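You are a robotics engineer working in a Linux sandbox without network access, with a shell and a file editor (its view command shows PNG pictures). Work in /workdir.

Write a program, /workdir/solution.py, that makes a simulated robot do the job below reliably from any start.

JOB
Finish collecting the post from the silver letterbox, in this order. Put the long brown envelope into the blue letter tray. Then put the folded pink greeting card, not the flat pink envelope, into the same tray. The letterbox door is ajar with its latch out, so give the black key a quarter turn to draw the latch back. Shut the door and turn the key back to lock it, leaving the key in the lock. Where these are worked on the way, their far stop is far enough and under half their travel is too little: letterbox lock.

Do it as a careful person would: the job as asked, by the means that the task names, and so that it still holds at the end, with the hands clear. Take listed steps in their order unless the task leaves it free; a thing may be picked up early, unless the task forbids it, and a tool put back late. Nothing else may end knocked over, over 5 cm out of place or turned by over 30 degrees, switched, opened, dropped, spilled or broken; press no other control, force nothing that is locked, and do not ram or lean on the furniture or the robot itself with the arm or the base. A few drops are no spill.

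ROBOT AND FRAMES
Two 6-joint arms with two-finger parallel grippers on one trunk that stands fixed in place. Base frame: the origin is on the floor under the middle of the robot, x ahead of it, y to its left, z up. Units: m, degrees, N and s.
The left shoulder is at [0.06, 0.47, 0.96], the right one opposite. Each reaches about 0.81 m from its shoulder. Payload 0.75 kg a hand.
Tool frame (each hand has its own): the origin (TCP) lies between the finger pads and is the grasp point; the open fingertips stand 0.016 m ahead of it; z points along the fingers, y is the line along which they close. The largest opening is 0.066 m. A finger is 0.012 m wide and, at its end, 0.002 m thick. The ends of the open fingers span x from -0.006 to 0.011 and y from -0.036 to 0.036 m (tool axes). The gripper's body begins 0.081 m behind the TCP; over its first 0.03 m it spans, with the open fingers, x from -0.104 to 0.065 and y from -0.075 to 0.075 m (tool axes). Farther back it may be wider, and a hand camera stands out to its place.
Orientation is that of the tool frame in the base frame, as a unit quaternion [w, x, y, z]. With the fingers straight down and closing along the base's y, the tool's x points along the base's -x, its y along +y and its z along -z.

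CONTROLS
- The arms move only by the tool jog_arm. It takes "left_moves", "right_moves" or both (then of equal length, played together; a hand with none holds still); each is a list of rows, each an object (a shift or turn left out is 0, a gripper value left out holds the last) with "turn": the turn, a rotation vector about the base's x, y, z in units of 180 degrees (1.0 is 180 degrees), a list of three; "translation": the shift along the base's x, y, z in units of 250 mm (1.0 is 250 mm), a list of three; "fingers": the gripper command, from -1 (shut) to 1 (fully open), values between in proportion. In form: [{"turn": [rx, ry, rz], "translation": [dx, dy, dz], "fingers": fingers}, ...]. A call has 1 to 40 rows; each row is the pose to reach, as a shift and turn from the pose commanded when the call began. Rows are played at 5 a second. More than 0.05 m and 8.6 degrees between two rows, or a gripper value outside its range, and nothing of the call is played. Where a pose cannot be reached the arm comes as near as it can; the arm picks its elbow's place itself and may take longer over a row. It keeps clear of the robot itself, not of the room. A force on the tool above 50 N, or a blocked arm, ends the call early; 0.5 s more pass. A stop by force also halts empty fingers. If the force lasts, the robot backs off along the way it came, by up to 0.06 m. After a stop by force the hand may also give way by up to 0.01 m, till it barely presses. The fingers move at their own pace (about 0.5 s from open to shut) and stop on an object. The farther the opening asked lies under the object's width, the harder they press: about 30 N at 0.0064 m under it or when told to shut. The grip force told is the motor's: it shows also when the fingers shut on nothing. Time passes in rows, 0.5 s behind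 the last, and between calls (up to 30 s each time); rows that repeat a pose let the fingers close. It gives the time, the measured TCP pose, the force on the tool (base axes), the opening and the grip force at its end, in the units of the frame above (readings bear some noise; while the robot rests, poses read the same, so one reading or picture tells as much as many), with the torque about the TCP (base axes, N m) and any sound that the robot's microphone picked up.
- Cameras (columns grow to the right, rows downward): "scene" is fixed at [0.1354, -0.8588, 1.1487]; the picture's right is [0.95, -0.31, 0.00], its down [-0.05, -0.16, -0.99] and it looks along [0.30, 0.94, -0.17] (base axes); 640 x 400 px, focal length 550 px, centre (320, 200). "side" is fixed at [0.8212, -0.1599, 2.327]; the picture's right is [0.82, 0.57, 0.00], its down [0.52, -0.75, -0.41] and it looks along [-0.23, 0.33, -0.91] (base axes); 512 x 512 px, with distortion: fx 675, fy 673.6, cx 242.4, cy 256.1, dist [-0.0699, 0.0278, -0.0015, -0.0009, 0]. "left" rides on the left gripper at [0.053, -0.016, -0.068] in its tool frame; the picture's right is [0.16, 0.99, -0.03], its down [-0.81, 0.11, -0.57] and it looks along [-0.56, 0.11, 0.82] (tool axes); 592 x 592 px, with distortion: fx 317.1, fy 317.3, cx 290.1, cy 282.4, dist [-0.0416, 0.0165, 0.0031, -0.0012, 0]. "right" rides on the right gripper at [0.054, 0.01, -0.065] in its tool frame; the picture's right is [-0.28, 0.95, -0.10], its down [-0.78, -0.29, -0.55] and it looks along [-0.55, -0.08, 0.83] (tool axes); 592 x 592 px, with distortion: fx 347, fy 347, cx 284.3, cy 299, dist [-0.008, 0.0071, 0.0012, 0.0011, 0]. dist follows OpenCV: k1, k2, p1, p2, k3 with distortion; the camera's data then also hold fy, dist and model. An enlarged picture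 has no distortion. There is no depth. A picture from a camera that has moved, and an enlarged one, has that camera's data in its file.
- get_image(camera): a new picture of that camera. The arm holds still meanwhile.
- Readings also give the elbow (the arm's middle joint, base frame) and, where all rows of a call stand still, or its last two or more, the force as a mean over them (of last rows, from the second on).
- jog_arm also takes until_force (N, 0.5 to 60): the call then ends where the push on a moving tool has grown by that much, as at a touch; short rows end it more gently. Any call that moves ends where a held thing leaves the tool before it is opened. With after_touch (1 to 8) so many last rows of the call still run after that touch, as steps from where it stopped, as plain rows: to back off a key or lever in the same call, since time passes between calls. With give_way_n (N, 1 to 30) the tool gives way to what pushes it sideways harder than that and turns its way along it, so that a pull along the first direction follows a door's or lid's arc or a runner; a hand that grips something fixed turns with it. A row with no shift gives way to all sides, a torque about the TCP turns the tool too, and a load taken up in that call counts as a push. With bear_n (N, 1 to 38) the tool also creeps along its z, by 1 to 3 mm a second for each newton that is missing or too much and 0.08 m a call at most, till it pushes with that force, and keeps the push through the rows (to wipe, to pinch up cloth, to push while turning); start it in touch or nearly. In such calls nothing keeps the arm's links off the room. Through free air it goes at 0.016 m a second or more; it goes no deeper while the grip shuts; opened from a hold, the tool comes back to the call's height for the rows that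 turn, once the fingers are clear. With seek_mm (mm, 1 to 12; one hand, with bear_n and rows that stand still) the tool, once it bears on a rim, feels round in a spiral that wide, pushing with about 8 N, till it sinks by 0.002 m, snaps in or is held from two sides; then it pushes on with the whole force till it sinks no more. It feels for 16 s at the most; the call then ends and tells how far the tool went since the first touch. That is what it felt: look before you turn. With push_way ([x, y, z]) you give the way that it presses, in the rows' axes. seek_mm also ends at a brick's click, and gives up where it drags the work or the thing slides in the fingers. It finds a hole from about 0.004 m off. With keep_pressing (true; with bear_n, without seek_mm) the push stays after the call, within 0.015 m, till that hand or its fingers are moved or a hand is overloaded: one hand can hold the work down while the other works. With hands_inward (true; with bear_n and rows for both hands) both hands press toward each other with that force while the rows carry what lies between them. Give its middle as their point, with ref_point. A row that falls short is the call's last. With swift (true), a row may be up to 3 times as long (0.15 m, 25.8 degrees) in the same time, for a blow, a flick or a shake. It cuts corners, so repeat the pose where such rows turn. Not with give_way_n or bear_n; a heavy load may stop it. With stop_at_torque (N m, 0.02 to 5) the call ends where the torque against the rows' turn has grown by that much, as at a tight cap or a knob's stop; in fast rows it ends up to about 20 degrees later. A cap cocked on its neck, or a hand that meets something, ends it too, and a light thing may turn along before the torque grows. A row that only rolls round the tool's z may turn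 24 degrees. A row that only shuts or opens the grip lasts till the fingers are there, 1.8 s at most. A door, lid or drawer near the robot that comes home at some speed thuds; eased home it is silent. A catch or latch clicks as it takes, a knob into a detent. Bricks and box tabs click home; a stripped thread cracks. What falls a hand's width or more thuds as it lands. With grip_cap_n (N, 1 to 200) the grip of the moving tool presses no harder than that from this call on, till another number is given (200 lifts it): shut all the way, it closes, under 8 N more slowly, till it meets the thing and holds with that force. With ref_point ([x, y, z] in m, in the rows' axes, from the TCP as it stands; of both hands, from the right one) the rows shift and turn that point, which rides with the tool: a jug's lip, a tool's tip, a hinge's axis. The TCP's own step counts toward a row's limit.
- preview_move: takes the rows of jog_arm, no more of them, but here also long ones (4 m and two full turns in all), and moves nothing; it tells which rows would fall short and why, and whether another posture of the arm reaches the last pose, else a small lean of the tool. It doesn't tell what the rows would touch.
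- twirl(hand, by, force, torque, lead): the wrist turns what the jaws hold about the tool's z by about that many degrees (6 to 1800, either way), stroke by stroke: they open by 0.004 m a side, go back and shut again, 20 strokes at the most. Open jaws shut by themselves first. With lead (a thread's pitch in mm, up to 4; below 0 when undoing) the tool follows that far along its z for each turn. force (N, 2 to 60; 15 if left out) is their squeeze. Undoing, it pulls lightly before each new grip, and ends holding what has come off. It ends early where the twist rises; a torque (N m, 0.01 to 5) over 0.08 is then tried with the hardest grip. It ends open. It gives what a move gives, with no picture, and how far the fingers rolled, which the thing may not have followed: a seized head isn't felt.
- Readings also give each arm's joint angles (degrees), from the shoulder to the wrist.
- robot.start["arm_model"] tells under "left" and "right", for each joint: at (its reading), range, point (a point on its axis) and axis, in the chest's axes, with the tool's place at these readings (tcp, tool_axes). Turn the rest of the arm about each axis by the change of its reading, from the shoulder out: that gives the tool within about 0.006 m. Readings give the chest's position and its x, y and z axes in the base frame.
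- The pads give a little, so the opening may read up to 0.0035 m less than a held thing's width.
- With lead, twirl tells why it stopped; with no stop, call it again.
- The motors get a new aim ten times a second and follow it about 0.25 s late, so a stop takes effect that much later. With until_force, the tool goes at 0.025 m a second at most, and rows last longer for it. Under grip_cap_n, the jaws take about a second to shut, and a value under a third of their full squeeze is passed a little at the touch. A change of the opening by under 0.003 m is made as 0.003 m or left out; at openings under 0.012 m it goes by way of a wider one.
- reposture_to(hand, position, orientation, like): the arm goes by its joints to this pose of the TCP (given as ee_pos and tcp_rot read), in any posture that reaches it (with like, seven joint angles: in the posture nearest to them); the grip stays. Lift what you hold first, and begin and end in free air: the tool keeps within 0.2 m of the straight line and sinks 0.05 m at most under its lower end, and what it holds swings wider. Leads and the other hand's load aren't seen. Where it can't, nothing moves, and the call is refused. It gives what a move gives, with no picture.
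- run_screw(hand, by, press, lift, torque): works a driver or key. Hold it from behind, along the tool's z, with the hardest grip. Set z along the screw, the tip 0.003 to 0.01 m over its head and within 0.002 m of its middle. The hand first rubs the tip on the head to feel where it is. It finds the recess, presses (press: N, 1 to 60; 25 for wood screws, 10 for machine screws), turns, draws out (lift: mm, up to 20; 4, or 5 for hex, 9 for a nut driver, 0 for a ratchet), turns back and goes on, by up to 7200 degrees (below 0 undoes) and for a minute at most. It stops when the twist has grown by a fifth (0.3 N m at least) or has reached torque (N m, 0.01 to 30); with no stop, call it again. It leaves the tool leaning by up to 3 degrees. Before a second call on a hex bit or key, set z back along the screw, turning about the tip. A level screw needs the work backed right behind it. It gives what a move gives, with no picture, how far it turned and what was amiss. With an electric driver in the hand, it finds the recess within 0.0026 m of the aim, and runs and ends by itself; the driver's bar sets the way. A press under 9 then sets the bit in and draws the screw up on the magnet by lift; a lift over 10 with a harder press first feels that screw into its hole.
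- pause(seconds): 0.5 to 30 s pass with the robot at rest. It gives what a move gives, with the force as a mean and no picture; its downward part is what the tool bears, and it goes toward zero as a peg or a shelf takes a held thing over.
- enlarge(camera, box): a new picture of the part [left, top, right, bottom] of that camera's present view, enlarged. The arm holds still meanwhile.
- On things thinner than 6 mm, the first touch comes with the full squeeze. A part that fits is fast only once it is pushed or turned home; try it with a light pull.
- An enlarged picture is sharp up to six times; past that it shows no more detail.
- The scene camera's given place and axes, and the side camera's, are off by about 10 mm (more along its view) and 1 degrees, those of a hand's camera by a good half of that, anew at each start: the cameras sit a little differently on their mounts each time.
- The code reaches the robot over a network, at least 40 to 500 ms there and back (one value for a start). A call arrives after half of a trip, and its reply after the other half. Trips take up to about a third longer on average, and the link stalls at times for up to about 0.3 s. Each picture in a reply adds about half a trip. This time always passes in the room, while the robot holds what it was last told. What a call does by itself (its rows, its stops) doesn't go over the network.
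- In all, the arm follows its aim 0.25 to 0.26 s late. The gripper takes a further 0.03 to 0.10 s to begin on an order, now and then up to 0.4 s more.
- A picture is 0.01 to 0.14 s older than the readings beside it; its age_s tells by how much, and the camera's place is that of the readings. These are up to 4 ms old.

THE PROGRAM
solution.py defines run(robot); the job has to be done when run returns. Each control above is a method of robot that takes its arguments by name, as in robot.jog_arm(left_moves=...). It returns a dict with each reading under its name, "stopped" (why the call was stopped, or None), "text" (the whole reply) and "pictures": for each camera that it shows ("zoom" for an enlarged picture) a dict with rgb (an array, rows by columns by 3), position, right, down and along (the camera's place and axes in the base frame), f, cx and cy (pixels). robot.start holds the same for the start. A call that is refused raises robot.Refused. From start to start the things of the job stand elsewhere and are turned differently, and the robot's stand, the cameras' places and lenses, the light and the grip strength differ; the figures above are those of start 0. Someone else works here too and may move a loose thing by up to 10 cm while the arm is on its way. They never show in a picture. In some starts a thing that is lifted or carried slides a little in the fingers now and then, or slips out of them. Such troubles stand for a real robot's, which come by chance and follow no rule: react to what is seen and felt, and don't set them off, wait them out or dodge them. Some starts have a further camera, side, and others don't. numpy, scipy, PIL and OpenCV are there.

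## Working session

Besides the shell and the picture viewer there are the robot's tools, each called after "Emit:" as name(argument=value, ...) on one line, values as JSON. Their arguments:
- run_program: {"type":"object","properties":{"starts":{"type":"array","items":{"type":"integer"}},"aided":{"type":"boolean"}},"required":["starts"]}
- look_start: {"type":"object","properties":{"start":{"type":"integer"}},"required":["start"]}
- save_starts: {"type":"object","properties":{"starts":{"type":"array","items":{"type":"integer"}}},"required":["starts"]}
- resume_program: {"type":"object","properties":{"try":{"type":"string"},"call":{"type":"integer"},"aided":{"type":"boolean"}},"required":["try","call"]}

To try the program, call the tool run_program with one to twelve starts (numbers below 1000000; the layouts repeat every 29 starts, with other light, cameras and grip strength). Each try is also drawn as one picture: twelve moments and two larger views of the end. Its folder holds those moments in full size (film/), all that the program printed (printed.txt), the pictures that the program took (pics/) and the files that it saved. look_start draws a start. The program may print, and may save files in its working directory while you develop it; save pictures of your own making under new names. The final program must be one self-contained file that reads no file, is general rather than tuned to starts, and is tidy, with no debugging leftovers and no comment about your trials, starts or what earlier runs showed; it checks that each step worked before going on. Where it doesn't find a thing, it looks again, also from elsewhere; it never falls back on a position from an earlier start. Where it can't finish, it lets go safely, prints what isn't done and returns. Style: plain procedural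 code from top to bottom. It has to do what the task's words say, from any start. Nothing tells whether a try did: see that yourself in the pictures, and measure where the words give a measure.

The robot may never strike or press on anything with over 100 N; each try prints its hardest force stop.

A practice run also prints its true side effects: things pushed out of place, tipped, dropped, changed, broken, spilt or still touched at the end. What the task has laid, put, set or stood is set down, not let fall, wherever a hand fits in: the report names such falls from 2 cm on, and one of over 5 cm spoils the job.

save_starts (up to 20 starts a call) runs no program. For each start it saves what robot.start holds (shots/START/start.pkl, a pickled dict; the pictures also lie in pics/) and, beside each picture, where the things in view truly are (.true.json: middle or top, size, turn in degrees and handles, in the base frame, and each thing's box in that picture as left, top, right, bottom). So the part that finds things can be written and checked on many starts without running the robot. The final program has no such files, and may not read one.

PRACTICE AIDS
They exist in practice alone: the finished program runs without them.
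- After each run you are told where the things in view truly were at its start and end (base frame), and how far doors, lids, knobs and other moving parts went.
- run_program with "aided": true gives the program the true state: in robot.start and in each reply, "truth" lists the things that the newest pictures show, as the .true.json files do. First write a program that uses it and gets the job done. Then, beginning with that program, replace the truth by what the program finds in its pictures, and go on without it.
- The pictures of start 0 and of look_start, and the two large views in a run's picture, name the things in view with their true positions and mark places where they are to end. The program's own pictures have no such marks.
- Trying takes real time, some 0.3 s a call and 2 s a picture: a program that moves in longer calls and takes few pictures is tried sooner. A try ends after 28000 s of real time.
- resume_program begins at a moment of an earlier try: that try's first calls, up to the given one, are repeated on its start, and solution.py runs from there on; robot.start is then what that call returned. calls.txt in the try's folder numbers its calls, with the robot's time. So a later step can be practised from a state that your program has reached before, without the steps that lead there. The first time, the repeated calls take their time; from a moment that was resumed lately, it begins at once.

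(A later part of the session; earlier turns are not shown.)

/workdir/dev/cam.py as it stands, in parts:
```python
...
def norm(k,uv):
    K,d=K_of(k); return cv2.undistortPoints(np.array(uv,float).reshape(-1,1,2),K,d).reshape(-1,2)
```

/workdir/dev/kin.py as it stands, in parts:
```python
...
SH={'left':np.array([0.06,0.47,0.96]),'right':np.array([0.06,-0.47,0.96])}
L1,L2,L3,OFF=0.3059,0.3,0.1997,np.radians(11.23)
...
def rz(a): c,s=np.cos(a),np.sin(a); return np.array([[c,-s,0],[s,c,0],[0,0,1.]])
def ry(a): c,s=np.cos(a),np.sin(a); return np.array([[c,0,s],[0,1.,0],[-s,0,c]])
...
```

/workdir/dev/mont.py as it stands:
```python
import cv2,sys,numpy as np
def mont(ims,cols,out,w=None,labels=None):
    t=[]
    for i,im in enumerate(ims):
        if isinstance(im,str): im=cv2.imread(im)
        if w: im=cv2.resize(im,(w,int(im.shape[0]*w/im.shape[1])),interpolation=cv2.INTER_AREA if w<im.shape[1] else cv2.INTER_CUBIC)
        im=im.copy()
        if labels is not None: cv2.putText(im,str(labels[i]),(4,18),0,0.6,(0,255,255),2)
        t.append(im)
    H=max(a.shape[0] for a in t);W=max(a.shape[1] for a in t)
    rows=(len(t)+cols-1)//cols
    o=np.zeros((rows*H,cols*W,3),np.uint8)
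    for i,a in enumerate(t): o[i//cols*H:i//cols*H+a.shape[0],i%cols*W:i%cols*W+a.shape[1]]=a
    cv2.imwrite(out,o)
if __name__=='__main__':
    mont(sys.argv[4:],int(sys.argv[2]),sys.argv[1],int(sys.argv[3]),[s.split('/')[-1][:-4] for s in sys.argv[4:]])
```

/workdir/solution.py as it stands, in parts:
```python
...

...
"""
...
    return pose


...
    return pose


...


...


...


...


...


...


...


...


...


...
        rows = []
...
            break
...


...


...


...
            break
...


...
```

```bash
cd /workdir; cat > dev/a7.py <<'E'
import sys,glob; sys.path.insert(0,'dev')
from kin import *
import pickle
np.set_printoptions(precision=2,suppress=True,linewidth=200)
def load(q):
    B=rz(q[0]); e=B@ry(q[1]+OFF)[:,2]*L1; F=B@ry(q[1]+q[2]); w=e+F[:,2]*L2; W=F@rz(q[3]); R=W@ry(q[4])
    ms=[(0.8,e*0.7),(0.73,e+F[:,2]*0.19),(0.9,w+R[:,2]*0.09)]
    ax=[(np.zeros(3),B[:,1],0),(e,B[:,1],1),(w,F[:,2],2),(w,W[:,1],2)]
    return np.array([0]+[sum(np.cross(p-o,[0,0,-9.81*m])@a for m,p in ms[k:]) for o,a,k in ax]+[0])
for d in sorted(glob.glob('runs/007*')):
    D=pickle.load(open(d+'/d.pkl','rb'))
    for h in SH:
        A=[x for x in D if x[0]==h]; E=np.degrees([x[3]-x[1] for x in A]); S=np.sign([x[2] for x in A]); G=np.array([load(x[3]) for x in A])
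        out=[]
        for j in range(6):
            X=np.c_[np.ones(len(A)),S[:,j]]
            if j in (1,2): X=np.c_[X,G[:,j],S[:,j]*np.abs(G[:,j])]
            c=np.linalg.lstsq(X,E[:,j],rcond=None)[0]; out.append(f'{c} {(X@c-E[:,j]).std():.2f}')
        print(d[-3:],h[0],' | '.join(out),sum(x[4] is not None for x in A))
print(G.min(0),G.max(0),load(np.radians([3,30,100,-144,41,0])),load(np.radians([-59,50,101,-40,-64,0])))
E
python3 dev/a7.py
```

```text
t12 l [-0.05 -0.19] 0.14 | [ 0.21 -0.44  0.15 -0.1 ] 0.11 | [-0.25 -0.19  0.14 -0.05] 0.17 | [ 0.27 -0.22] 0.31 | [ 0.11 -0.33] 0.18 | [-0.08 -0.21] 0.28 0
t12 r [ 0.02 -0.2 ] 0.12 | [ 0.13 -0.55  0.18 -0.1 ] 0.10 | [-0.03 -0.34  0.1  -0.05] 0.15 | [-0.14 -0.26] 0.35 | [ 0.11 -0.29] 0.18 | [-0.05 -0.14] 0.29 0
rt4 l [-0.08 -0.21] 0.20 | [ 0.09 -0.61  0.17 -0.08] 0.18 | [-0.04  0.29  0.11 -0.18] 0.33 | [ 0.25 -0.27] 0.37 | [ 0.12 -0.3 ] 0.22 | [-0.05 -0.1 ] 0.39 0
rt4 r [ 0.08 -0.2 ] 0.25 | [ 0.12 -0.41  0.18 -0.11] 0.19 | [-0.62  1.02  0.21 -0.37] 0.30 | [-0.25 -0.19] 0.44 | [ 0.17 -0.3 ] 0.27 | [ 0.09 -0.27] 0.41 0
rt8 l [-0.08 -0.2 ] 0.17 | [ 0.09 -0.48  0.17 -0.08] 0.17 | [-0.46 -0.11  0.19 -0.1 ] 0.27 | [ 0.33 -0.19] 0.39 | [ 0.13 -0.25] 0.16 | [-0.11 -0.22] 0.34 0
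rt8 r [ 0.01 -0.23] 0.18 | [ 0.03 -0.56  0.19 -0.07] 0.15 | [-0.15 -0.93  0.12  0.12] 0.26 | [-0.11 -0.21] 0.37 | [ 0.18 -0.28] 0.21 | [-0.06 -0.24] 0.34 0
rt9 l [-0.01 -0.21] 0.11 | [ 0.11 -0.59  0.17 -0.08] 0.10 | [ 0.05 -0.56  0.07  0.02] 0.15 | [ 0.24 -0.19] 0.25 | [ 0.16 -0.29] 0.16 | [-0.05 -0.18] 0.27 0
rt9 r [ 0.01 -0.19] 0.13 | [ 0.17 -0.54  0.16 -0.08] 0.12 | [ 0.1  -0.41  0.07 -0.02] 0.19 | [-0.1  -0.25] 0.29 | [ 0.11 -0.26] 0.20 | [-0.06 -0.18] 0.29 0
[ 0.    0.22  3.13 -0.76 -0.26  0.  ] [0.   9.17 4.78 0.16 0.79 0.  ] [ 0.    8.13  3.8   0.23 -0.71  0.  ] [ 0.    8.35  2.59 -0.22  0.75  0.  ]
```

```bash
cd /workdir
mkdir -p src && cat > src/p1_arm.py <<'E'
"""Put the brown envelope and the pink card into the blue tray, then shut and lock the letterbox.

Poses are 4 x 4 matrices, lengths are metres and angles degrees.
"""
import itertools

import cv2
import numpy as np
from scipy.ndimage import map_coordinates
from scipy.optimize import least_squares
from scipy.spatial.transform import Rotation

# ---------------------------------------------------------------- frames

X, Y, Z = 0, 1, 2


def turn(axis, degrees):
    """Rotation about a coordinate axis; an array of angles gives an array of poses."""
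    angle = np.radians(degrees)
    pose = np.tile(np.eye(4), np.shape(angle) + (1, 1))
    i, j = (axis + 1) % 3, (axis + 2) % 3
    pose[..., i, i] = pose[..., j, j] = np.cos(angle)
    pose[..., j, i] = np.sin(angle)
    pose[..., i, j] = -pose[..., j, i]
    return pose


def shift(x=0.0, y=0.0, z=0.0):
    offset = np.stack(np.broadcast_arrays(x, y, z), axis=-1)
    pose = np.tile(np.eye(4), offset.shape[:-1] + (1, 1))
    pose[..., :3, 3] = offset
    return pose


def nudge(six):
    """Pose from a shift and a rotation vector in radians."""
    pose = np.eye(4)
    pose[:3, :3] = cv2.Rodrigues(np.array(six[3:], float))[0]
    pose[:3, 3] = six[:3]
    return pose


def inverse(pose):
    return np.linalg.inv(pose)


def apply(pose, points):
    return np.asarray(points, float) @ pose[:3, :3].T + pose[:3, 3]


def heading(vector):
    return np.degrees(np.arctan2(vector[1], vector[0]))


def wrap(degrees, period=360):
    return (degrees + period / 2) % period - period / 2


def difference(start, end):
    """Shift and rotation vector, in base axes, that lead from one pose to another."""
    rotation = Rotation.from_matrix(end[:3, :3] @ start[:3, :3].T)
    return end[:3, 3] - start[:3, 3], rotation.as_rotvec(degrees=True)


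def between(start, end, step=0.015):
    """Poses along the straight way from start (left out) to end."""
    move, spin = difference(start, end)
    count = int(max(np.linalg.norm(move) / step, np.linalg.norm(spin) / 6)) + 1
    poses = np.tile(start, (count, 1, 1))
    part = np.arange(1, count + 1)[:, None] / count
    poses[:, :3, :3] = Rotation.from_rotvec(part * spin, degrees=True).as_matrix() @ start[:3, :3]
    poses[:, :3, 3] += part * move
    return poses


def pointing(yaw, pitch, roll):
    """Tool orientation: fingers heading yaw, dipped by pitch; at roll 0 the camera hangs below."""
    return turn(Z, yaw) @ turn(Y, 90 + np.asarray(pitch)) @ turn(Z, roll)


# ---------------------------------------------------------------- kinematics

HANDS = ("left", "right")
OTHER = {"left": "right", "right": "left"}
SHOULDER = {"left": np.array([0.06, 0.47, 0.96]), "right": np.array([0.06, -0.47, 0.96])}
JOINT_SIGN = {"left": np.array([-1, 1, 1, -1, 1, -1]), "right": np.ones(6)}
UPPER_ARM, FOREARM, WRIST_TO_TCP, ELBOW_OFFSET = 0.3059, 0.3, 0.1997, 11.23
JOINT_LOW = np.array([-170, -75, 22, -171, -102, -171])
JOINT_HIGH = np.array([170, 69, 165, 171, 123, 171])
FULL_OPENING = 0.066


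def link_poses(hand, joints):
    """Frames of upper arm (at the shoulder), forearm (at the elbow) and tool; z runs along each."""
    q = np.moveaxis(np.asarray(joints, float), -1, 0)
    upper = shift(*SHOULDER[hand]) @ turn(Z, q[0]) @ turn(Y, q[1] + ELBOW_OFFSET)
    fore = upper @ shift(z=UPPER_ARM) @ turn(Y, q[2] - ELBOW_OFFSET)
    wrist = fore @ shift(z=FOREARM) @ turn(Z, q[3]) @ turn(Y, q[4]) @ turn(Z, q[5])
    return upper, fore, wrist @ shift(z=WRIST_TO_TCP)


def tool_pose(hand, joints):
    return link_poses(hand, joints)[2]


def joints_for(hand, poses, bend):
    """Joint angles for tool poses, with the wrist bent the way of bend (+1 or -1)."""
    wrist = poses[..., :3, 3] - WRIST_TO_TCP * poses[..., :3, 2] - SHOULDER[hand]
    x, y, z = np.moveaxis(wrist, -1, 0)
    cosine = (x * x + y * y + z * z - UPPER_ARM**2 - FOREARM**2) / (2 * UPPER_ARM * FOREARM)
    elbow = np.arccos(np.clip(cosine, -1, 1))
    lean = np.arctan2(np.hypot(x, y), z)
    lean = lean - np.arctan2(FOREARM * np.sin(elbow), UPPER_ARM + FOREARM * np.cos(elbow))
    waist, lean, elbow = np.degrees([np.arctan2(y, x), lean, elbow])
    m = turn(Y, -lean - elbow) @ turn(Z, -waist) @ poses
    angles = np.degrees([np.arctan2(bend * m[..., 1, 2], bend * m[..., 0, 2]),
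                         bend * np.arccos(np.clip(m[..., 2, 2], -1, 1)),
                         np.arctan2(bend * m[..., 2, 1], -bend * m[..., 2, 0])])
    return np.stack([waist, lean - ELBOW_OFFSET, elbow + ELBOW_OFFSET, *angles], axis=-1)


def joint_margin(joints):
    """Degrees left to the nearest joint limit or to a straight wrist."""
    to_limit = np.minimum(joints - JOINT_LOW, JOINT_HIGH - joints).min(axis=-1)
    return np.minimum(to_limit, np.abs(joints[..., 4]) - 8)


# ---------------------------------------------------------------- moving

arms = {}


def take_readings(reply):
    for hand in HANDS:
        w, x, y, z = reply[hand + "_tcp_rot"]
        pose = shift(*reply[hand + "_ee_pos"])
        pose[:3, :3] = Rotation.from_quat([x, y, z, w]).as_matrix()
        joints = np.delete(reply[hand + "_joint angles"], 2) * JOINT_SIGN[hand]
        finer = joints_for(hand, pose, 1 if joints[4] > 0 else -1)
        if np.abs(finer - joints).max() < 0.7:
            joints = finer
        arm = arms.setdefault(hand, {"aim": pose, "aim_joints": joints, "goal": joints,
                                     "way": np.ones(6), "trim": np.zeros((2, 6)), "load": None})
        arm.update(pose=pose, joints=joints, opening=reply[hand + "_grip_width"],
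                   force=np.array(reply[hand + "_contact_force"]))


def joint_lag(joints, way):
    """How far the soft joints rest from their command, by weight and by friction against way."""
    elbow_load = 0.4 + 4.0 * np.sin(np.radians(joints[1] + joints[2]))
    shoulder_load = elbow_load + 6.6 * np.sin(np.radians(joints[1] + ELBOW_OFFSET))
    sag = [0, 0.12 + 0.172 * shoulder_load, 0.125 * elbow_load - 0.15, 0, 0, 0]
    friction = [0.2, 0.52 + 0.088 * abs(shoulder_load), 0.2 + 0.06 * elbow_load, 0.23, 0.29, 0.2]
    return sag - way * friction


def subdivide(hand, start, end, step, angle):
    """Joint angles from start (left out) to end, so close that the tool moves by step and angle."""
    probe = tool_pose(hand, np.linspace(start, end, 9))
    moves = np.linalg.norm(np.diff(probe[:, :3, 3], axis=0), axis=1)
    traces = np.einsum("nij,nij->n", probe[1:, :3, :3], probe[:-1, :3, :3])
    spins = np.degrees(np.arccos(np.clip((traces - 1) / 2, -1, 1)))
    count = max(8 * moves.max() / step, 8 * spins.max() / angle, np.abs(end - start).max() / angle)
    return list(np.linspace(start, end, int(count) + 2)[1:])


def play(robot, hand, commands, opening=None, **options):
    """Send joint commands as tool rows. Returns the last reply."""
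    arm = arms[hand]
    for first in range(0, len(commands), 40):
        chunk = commands[first:first + 40]
        rows = []
        for pose in tool_pose(hand, chunk):
            move, spin = difference(arm["aim"], pose)
            rows.append({"translation": (move / 0.25).tolist(), "turn": (spin / 180).tolist()})
            if opening is not None:
                rows[-1]["fingers"] = float(2 * opening / FULL_OPENING - 1)
        reply = robot.jog_arm(**{hand + "_moves": rows}, **options)
        take_readings(reply)
        if reply["stopped"]:
            arm.update(aim=arm["pose"], aim_joints=arm["joints"], goal=arm["joints"])
            break
        arm.update(aim=pose, aim_joints=chunk[-1])
    return reply


def follow(robot, hand, path, step=0.035, opening=None, learn=True, **options):
    """Move through joint angles, commanding ahead of them by the joints' lag."""
    arm = arms[hand]
    start = previous = arm["joints"]
    commands = [arm["aim_joints"]]
    for corner in path:
        for joints in subdivide(hand, previous, corner, step, min(7.5, 3 + 200 * step)):
            arm["way"] = np.where(np.abs(joints - previous) > 0.07, np.sign(joints - previous), arm["way"])
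            trim = arm["trim"][(arm["way"] > 0).astype(int), range(6)]
            command = joints - joint_lag(joints, arm["way"]) - trim
            commands += subdivide(hand, commands[-1], command, 0.048, 8.3)
            previous = joints
    arm["goal"] = previous
    reply = play(robot, hand, commands[1:], opening, **options)
    if learn and not reply["stopped"]:
        miss = np.clip(arm["joints"] - previous, -0.6, 0.6) * (np.abs(previous - start) > 0.07)
        arm["trim"][(arm["way"] > 0).astype(int), range(6)] += 0.5 * miss
        arm["trim"] = np.clip(arm["trim"] + 0.15 * miss, -2, 2)
    return reply


def glide(robot, hand, poses, step=0.015, **options):
    """Move the tool straight through the poses, keeping the wrist's bend."""
    way = [arms[hand]["pose"]]
    for pose in np.reshape(poses, (-1, 4, 4)):
        way.extend(between(way[-1], pose, step))
    path = joints_for(hand, np.array(way[1:]), np.sign(arms[hand]["joints"][4]))
    path = np.unwrap(np.vstack([arms[hand]["joints"], path]), period=360, axis=0)[1:]
    return follow(robot, hand, np.clip(path, JOINT_LOW - 2, JOINT_HIGH + 1), 1.2 * step, **options)


def settle(robot, hand, pose, tolerance=0.0015):
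    """Go to a pose in free air and correct until the readings agree with it."""
    for _ in range(5):
        move, spin = difference(arms[hand]["pose"], pose)
        if np.linalg.norm(move) < tolerance and np.linalg.norm(spin) < 1.5:
            break
        glide(robot, hand, pose)


def set_opening(robot, hand, opening, **options):
    return play(robot, hand, [arms[hand]["aim_joints"]] * 2, opening, **options)

E
cat > dev/x.py <<'E'
import pickle
LOG=[]
np.set_printoptions(precision=1,suppress=True,linewidth=200)
def show(tag,h,r=None,name=None):
    a=arms[h]; d,s=difference(tool_pose(h,a['goal']),a['pose'])
    t=things(r).get(name,{}) if r and 'truth' in r else {}
    print(tag,'p',a['pose'][:3,3]*1000,'err',d*1000,'F',a['force'],'w',a['opening'],(r['stopped'] or '') if r else '',[l for l in r['text'].split('\n') if 'ound' in l or 'heard' in l] or '' if r else '',{k:t[k] for k in ('centre','yaw','tilt','foot_top_z','now') if k in t} or '')
def things(r): return {t['name']:t for t in r['truth']}
def pic(robot,c):
    r=robot.get_image(camera=c); r['arms']={h:dict(a) for h,a in arms.items()}; LOG.append(r); return r
def zoom_at(robot,c,P,size):
    k=robot.start['pictures'][c]; d=np.array(P)-k['position']; z=d@k['along']
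    u=k['cx']+k['f']*(d@k['right'])/z; v=k['cy']+k['f']*(d@k['down'])/z; a=min(190,k['f']*size/z/2)
    H,W=k['rgb'].shape[:2]; u=np.clip(u,a,W-a);v=np.clip(v,a,H-a)
    return robot.enlarge(camera=c,box=[int(b) for b in (u-a,v-a,u+a,v+a)])
def save(): pickle.dump(LOG,open('log.pkl','wb'))
E
cat > dev/e6.py <<'E'
def run(robot):
    take_readings(robot.start); T=things(robot.start); h='left'
    e=T['brown envelope']; E=shift(*e['centre'])@turn(Z,e['yaw']+90)
    t=T['in tray']; TR=shift(*t['centre'][:2],t['foot_top_z'][0]+0.004)@turn(Z,t['yaw']+90)
    G=E@shift(-0.02,e['size'][0]/2-0.003,0.002)@pointing(-70,5,90)
    follow(robot,h,[joints_for(h,shift(z=0.03)@G@shift(z=-0.07),1)]); show('pre',h)
    glide(robot,h,G@shift(z=-0.05),opening=0.04); show('pre',h)
    settle(robot,h,G@shift(z=-0.03)); show('set',h)
    r=glide(robot,h,G); show('in',h,r,'brown envelope')
    r=set_opening(robot,h,0); show('grip',h,r,'brown envelope')
    r=glide(robot,h,shift(z=0.12)@G); show('lift',h,r,'brown envelope')
    zoom_at(robot,'scene',arms[h]['pose'][:3,3],0.45); pic(robot,h)
    rel=inverse(E@shift(0,e['size'][0]/2,0)@turn(Z,-90))@G
    def at(x,z,pitch): return TR@shift(x,0,z)@turn(Y,pitch)@rel
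    follow(robot,h,[joints_for(h,at(-0.05,0.42,30),1)]); 
    for x,z,p in ((-0.03,0.2,35),(-0.06,0.12,35),(-0.085,0.07,50),(-0.1,0.04,65)):
        r=glide(robot,h,at(x,z,p)); show(f'lay {z}',h,r,'brown envelope'); print(arms[h]['joints']); zoom_at(robot,'scene',TR[:3,3]+[0,0,0.1],0.4)
    pic(robot,h)
    r=set_opening(robot,h,0.03); show('open',h,r,'brown envelope'); zoom_at(robot,'scene',TR[:3,3]+[0,0,0.1],0.4)
    r=glide(robot,h,[at(-0.115,0.055,65),at(-0.13,0.2,65)]); show('away',h,r,'brown envelope'); zoom_at(robot,'scene',TR[:3,3]+[0,0,0.1],0.4)
    follow(robot,'right',[np.array([-20,-30,100,0,100,0.])])
    c=T['greeting card']; C=shift(*c['centre'][:2],c['foot_top_z'][1])@turn(Z,c['yaw'])
    G=C@shift(0,0,-0.012)@pointing(180-15,90,0)
    follow(robot,h,[joints_for(h,at(-0.13,0.35,65),1),joints_for(h,shift(z=0.2)@G,1),joints_for(h,shift(z=0.07)@G,1)],opening=0.066); pic(robot,h); print(arms[h]['joints'])
    r=glide(robot,h,G); show('in',h,r,'greeting card'); pic(robot,h)
    r=set_opening(robot,h,0); show('grip',h,r,'greeting card'); pic(robot,h)
    r=glide(robot,h,shift(z=0.15)@G); show('lift',h,r,'greeting card'); zoom_at(robot,'scene',arms[h]['pose'][:3,3],0.4)
    hh=c['size'][2]-0.012
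    def at(x,z,p): return TR@shift(x,0,z)@pointing(0,p,90)@shift(z=-hh)
    follow(robot,h,[joints_for(h,at(0.1,0.15,60),1)])
    r=glide(robot,h,[at(0.1,0.01,60),at(0.1,0.004,45)]); show('lay',h,r,'greeting card'); zoom_at(robot,'scene',TR[:3,3]+[0,0,0.1],0.4)
    r=set_opening(robot,h,0.066); show('open',h,r,'greeting card'); zoom_at(robot,'scene',TR[:3,3]+[0,0,0.1],0.4)
    r=glide(robot,h,[at(0.1,0.004,45)@shift(z=-0.06),at(0.05,0.2,60)]); show('away',h,r,'greeting card'); zoom_at(robot,'scene',TR[:3,3]+[0,0,0.1],0.4)
E
cat src/p1_arm.py dev/x.py dev/e6.py > solution.py
```

```text
(no output)
```

Emit:
run_program(starts=[7], aided=true)

```text
start 7: the program ran to its end; ended at 87 s after 43 calls; force stops 0; side effects: none; picture: runs/008_start7/film.png
truly, at the start (base frame, m): brown envelope middle [0.617, 0.094, 0.929], turned -85.0 degrees; in tray middle [0.424, 0.383, 0.69], turned -68.0 degrees; greeting card middle [0.399, -0.038, 0.728], turned -110.0 degrees; letterbox lock middle [0.521, 0.008, 0.792], turned to 0.0 degrees (shut 0.0, open 90.0); letterbox door middle [0.536, 0.068, 0.787], turned to 25.0 degrees (shut 0.0, open 112.0); black key middle [0.51, 0.019, 0.791], turned -20.0 degrees; letterbox middle [0.611, 0.068, 0.795], turned -85.0 degrees
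truly, at the end (base frame, m): brown envelope middle [0.382, 0.369, 0.664], turned 19.0 degrees; in tray middle [0.424, 0.383, 0.69], turned -68.0 degrees; greeting card middle [0.488, 0.423, 0.69], turned 108.0 degrees; letterbox lock middle [0.522, 0.008, 0.792], turned to 0.0 degrees (shut 0.0, open 90.0); letterbox door middle [0.536, 0.068, 0.787], turned to 24.9 degrees (shut 0.0, open 112.0); kitchen roll middle [0.725, 0.227, 0.766], turned -5.0 degrees; black key middle [0.51, 0.019, 0.791], turned -19.0 degrees; letterbox middle [0.611, 0.068, 0.795], turned -85.0 degrees
truly, parts that move: letterbox lock turns from 0 (shut) to 90 (open) degrees: 0 at the start, 0 to 0 on the way, 0 at the end; letterbox door turns from 0 (shut) to 112 (open) degrees: 25 at the start, 24.9 to 25 on the way, 24.9 at the end
] F [-12.3   2.3   7.4] w 0.0   {'centre': [0.619, 0.094, 0.929], 'yaw': -85.0, 'tilt': 0, 'foot_top_z': [0.929, 0.93]}
lift p [ 586.4  192.  1054.2] err [-1.7 -2.9  3.2] F [-1.1  0.8 -8.1] w 0.0   {'centre': [0.616, 0.094, 1.031], 'yaw': -85.0, 'tilt': 16, 'foot_top_z': [1.001, 1.062]}
lay 0.2 p [399.7 359.8 861.3] err [-7.3  5.2 -2.6] F [ 1.4 -3.7  6. ] w 0.0   {'centre': [0.457, 0.412, 0.806], 'yaw': 27.0, 'tilt': 47, 'foot_top_z': [0.724, 0.888]}
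[-43.9  18.1 125.4  63.   61.5 -29.6]
lay 0.12 p [372.5 349.8 782.7] err [-6.7  6.5 -1.2] F [-6.8  8.1  7.6] w 0.0   {'centre': [0.435, 0.401, 0.731], 'yaw': 25.0, 'tilt': 38, 'foot_top_z': [0.661, 0.801]}
[-48.9  31.5 127.2  68.   57.8 -47.2]
lay 0.07 p [345.4 341.8 730.6] err [-10.5   7.9  -2.4] F [-7.7  7.2  8.1] w 0.0   {'centre': [0.401, 0.394, 0.679], 'yaw': 23.0, 'tilt': 17, 'foot_top_z': [0.644, 0.714]}
[-46.9  35.6 125.2  55.8  47.1 -35.5]
lay 0.04 p [334.9 332.2 702.3] err [-6.7  4.1  0.2] F [-6.1  6.4 11. ] w 0.0   {'centre': [0.378, 0.377, 0.664], 'yaw': 18.0, 'tilt': 0, 'foot_top_z': [0.663, 0.665]}
[-42.5  37.7 122.1  40.8  40.  -15.6]
open p [333.1 332.2 699.8] err [-8.5  4.1 -2.3] F [-5.   5.4  7.7] w 0.03   {'centre': [0.401, 0.385, 0.673], 'yaw': 18.0, 'tilt': 11, 'foot_top_z': [0.652, 0.695]}
away p [312.9 311.4 865.6] err [-0.9 -5.5  3.5] F [ -1.    3.  -10.1] w 0.03   {'centre': [0.382, 0.369, 0.664], 'yaw': 19.0, 'tilt': 0, 'foot_top_z': [0.664, 0.664]}
[ -57.    69.    14.4    0.3   97.7 -110.9]
in p [378.9 -20.3 798.8] err [-11.    4.   -8.3] F [-14.   21.8   7.2] w 0.0659   {'centre': [0.399, -0.038, 0.729], 'yaw': -110.0, 'tilt': 1, 'foot_top_z': [0.66, 0.797]}
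grip p [379.  -21.2 793.9] err [-10.9   3.1 -13.2] F [ 3.8 -6.7  5.7] w 0.0008   {'centre': [0.387, -0.046, 0.725], 'yaw': -128.0, 'tilt': 37, 'foot_top_z': [0.66, 0.79]}
lift p [370.    0.2 884. ] err [-1.6 -2.9 -0.3] F [-0.4  0.1 -7.1] w 0.0008   {'centre': [0.36, -0.009, 0.807], 'yaw': -128.0, 'tilt': 7, 'foot_top_z': [0.736, 0.878]}
lay p [426.9 389.7 748.9] err [-8.5  2.1 -6.8] F [ 5.4 -2.5  4.8] w 0.0008   {'centre': [0.467, 0.41, 0.709], 'yaw': 109.0, 'tilt': 75, 'foot_top_z': [0.664, 0.754]}
open p [426.8 389.5 748.8] err [-8.6  1.9 -6.9] F [ 3.9 -0.5  1.6] w 0.0659   {'centre': [0.488, 0.423, 0.69], 'yaw': 108.0, 'tilt': 89, 'foot_top_z': [0.664, 0.717]}
away p [413.2 374.  974.5] err [ 0.3 -4.5  3.1] F [ 0.5 -0.7 -8.5] w 0.0659   {'centre': [0.488, 0.423, 0.69], 'yaw': 108.0, 'tilt': 89, 'foot_top_z': [0.664, 0.717]}
```

```bash
cd /workdir && D=$(ls -d runs/* | tail -1); head -12 $D/printed.txt; F=($(ls $D/pics/*.png)); python3 dev/mont.py tmp/a.png 4 450 $(ls $D/pics/*zoom.png) $(ls $D/pics/*left.png | tail -n +2)
```

```text
pre p [557.8 259.2 973. ] err [-0.8  1.1  5.9] F [ 3.3 -0.2  4.7] w 0.0659   
pre p [564.6 239.9 938.3] err [-2.4 -0.1  2.9] F [-15.5   3.6   4.4] w 0.0402   
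set p [575.  222.6 932.1] err [-0.5  0.6 -1.5] F [ 3.9 -1.   5. ] w 0.0402   
in p [586.7 195.  930.5] err [-1.4  0.1 -0.5] F [-15.3   4.4   4.1] w 0.0402   {'centre': [0.617, 0.094, 0.929], 'yaw': -85.0, 'tilt': 0, 'foot_top_z': [0.929, 0.93]}
grip p [589.8 193.6 935.8] err [ 1.7 -1.3  4.8] F [-12.3   2.3   7.4] w 0.0   {'centre': [0.619, 0.094, 0.929], 'yaw': -85.0, 'tilt': 0, 'foot_top_z': [0.929, 0.93]}
lift p [ 586.4  192.  1054.2] err [-1.7 -2.9  3.2] F [-1.1  0.8 -8.1] w 0.0   {'centre': [0.616, 0.094, 1.031], 'yaw': -85.0, 'tilt': 16, 'foot_top_z': [1.001, 1.062]}
lay 0.2 p [399.7 359.8 861.3] err [-7.3  5.2 -2.6] F [ 1.4 -3.7  6. ] w 0.0   {'centre': [0.457, 0.412, 0.806], 'yaw': 27.0, 'tilt': 47, 'foot_top_z': [0.724, 0.888]}
[-43.9  18.1 125.4  63.   61.5 -29.6]
lay 0.12 p [372.5 349.8 782.7] err [-6.7  6.5 -1.2] F [-6.8  8.1  7.6] w 0.0   {'centre': [0.435, 0.401, 0.731], 'yaw': 25.0, 'tilt': 38, 'foot_top_z': [0.661, 0.801]}
[-48.9  31.5 127.2  68.   57.8 -47.2]
lay 0.07 p [345.4 341.8 730.6] err [-10.5   7.9  -2.4] F [-7.7  7.2  8.1] w 0.0   {'centre': [0.401, 0.394, 0.679], 'yaw': 23.0, 'tilt': 17, 'foot_top_z': [0.644, 0.714]}
[-46.9  35.6 125.2  55.8  47.1 -35.5]
```

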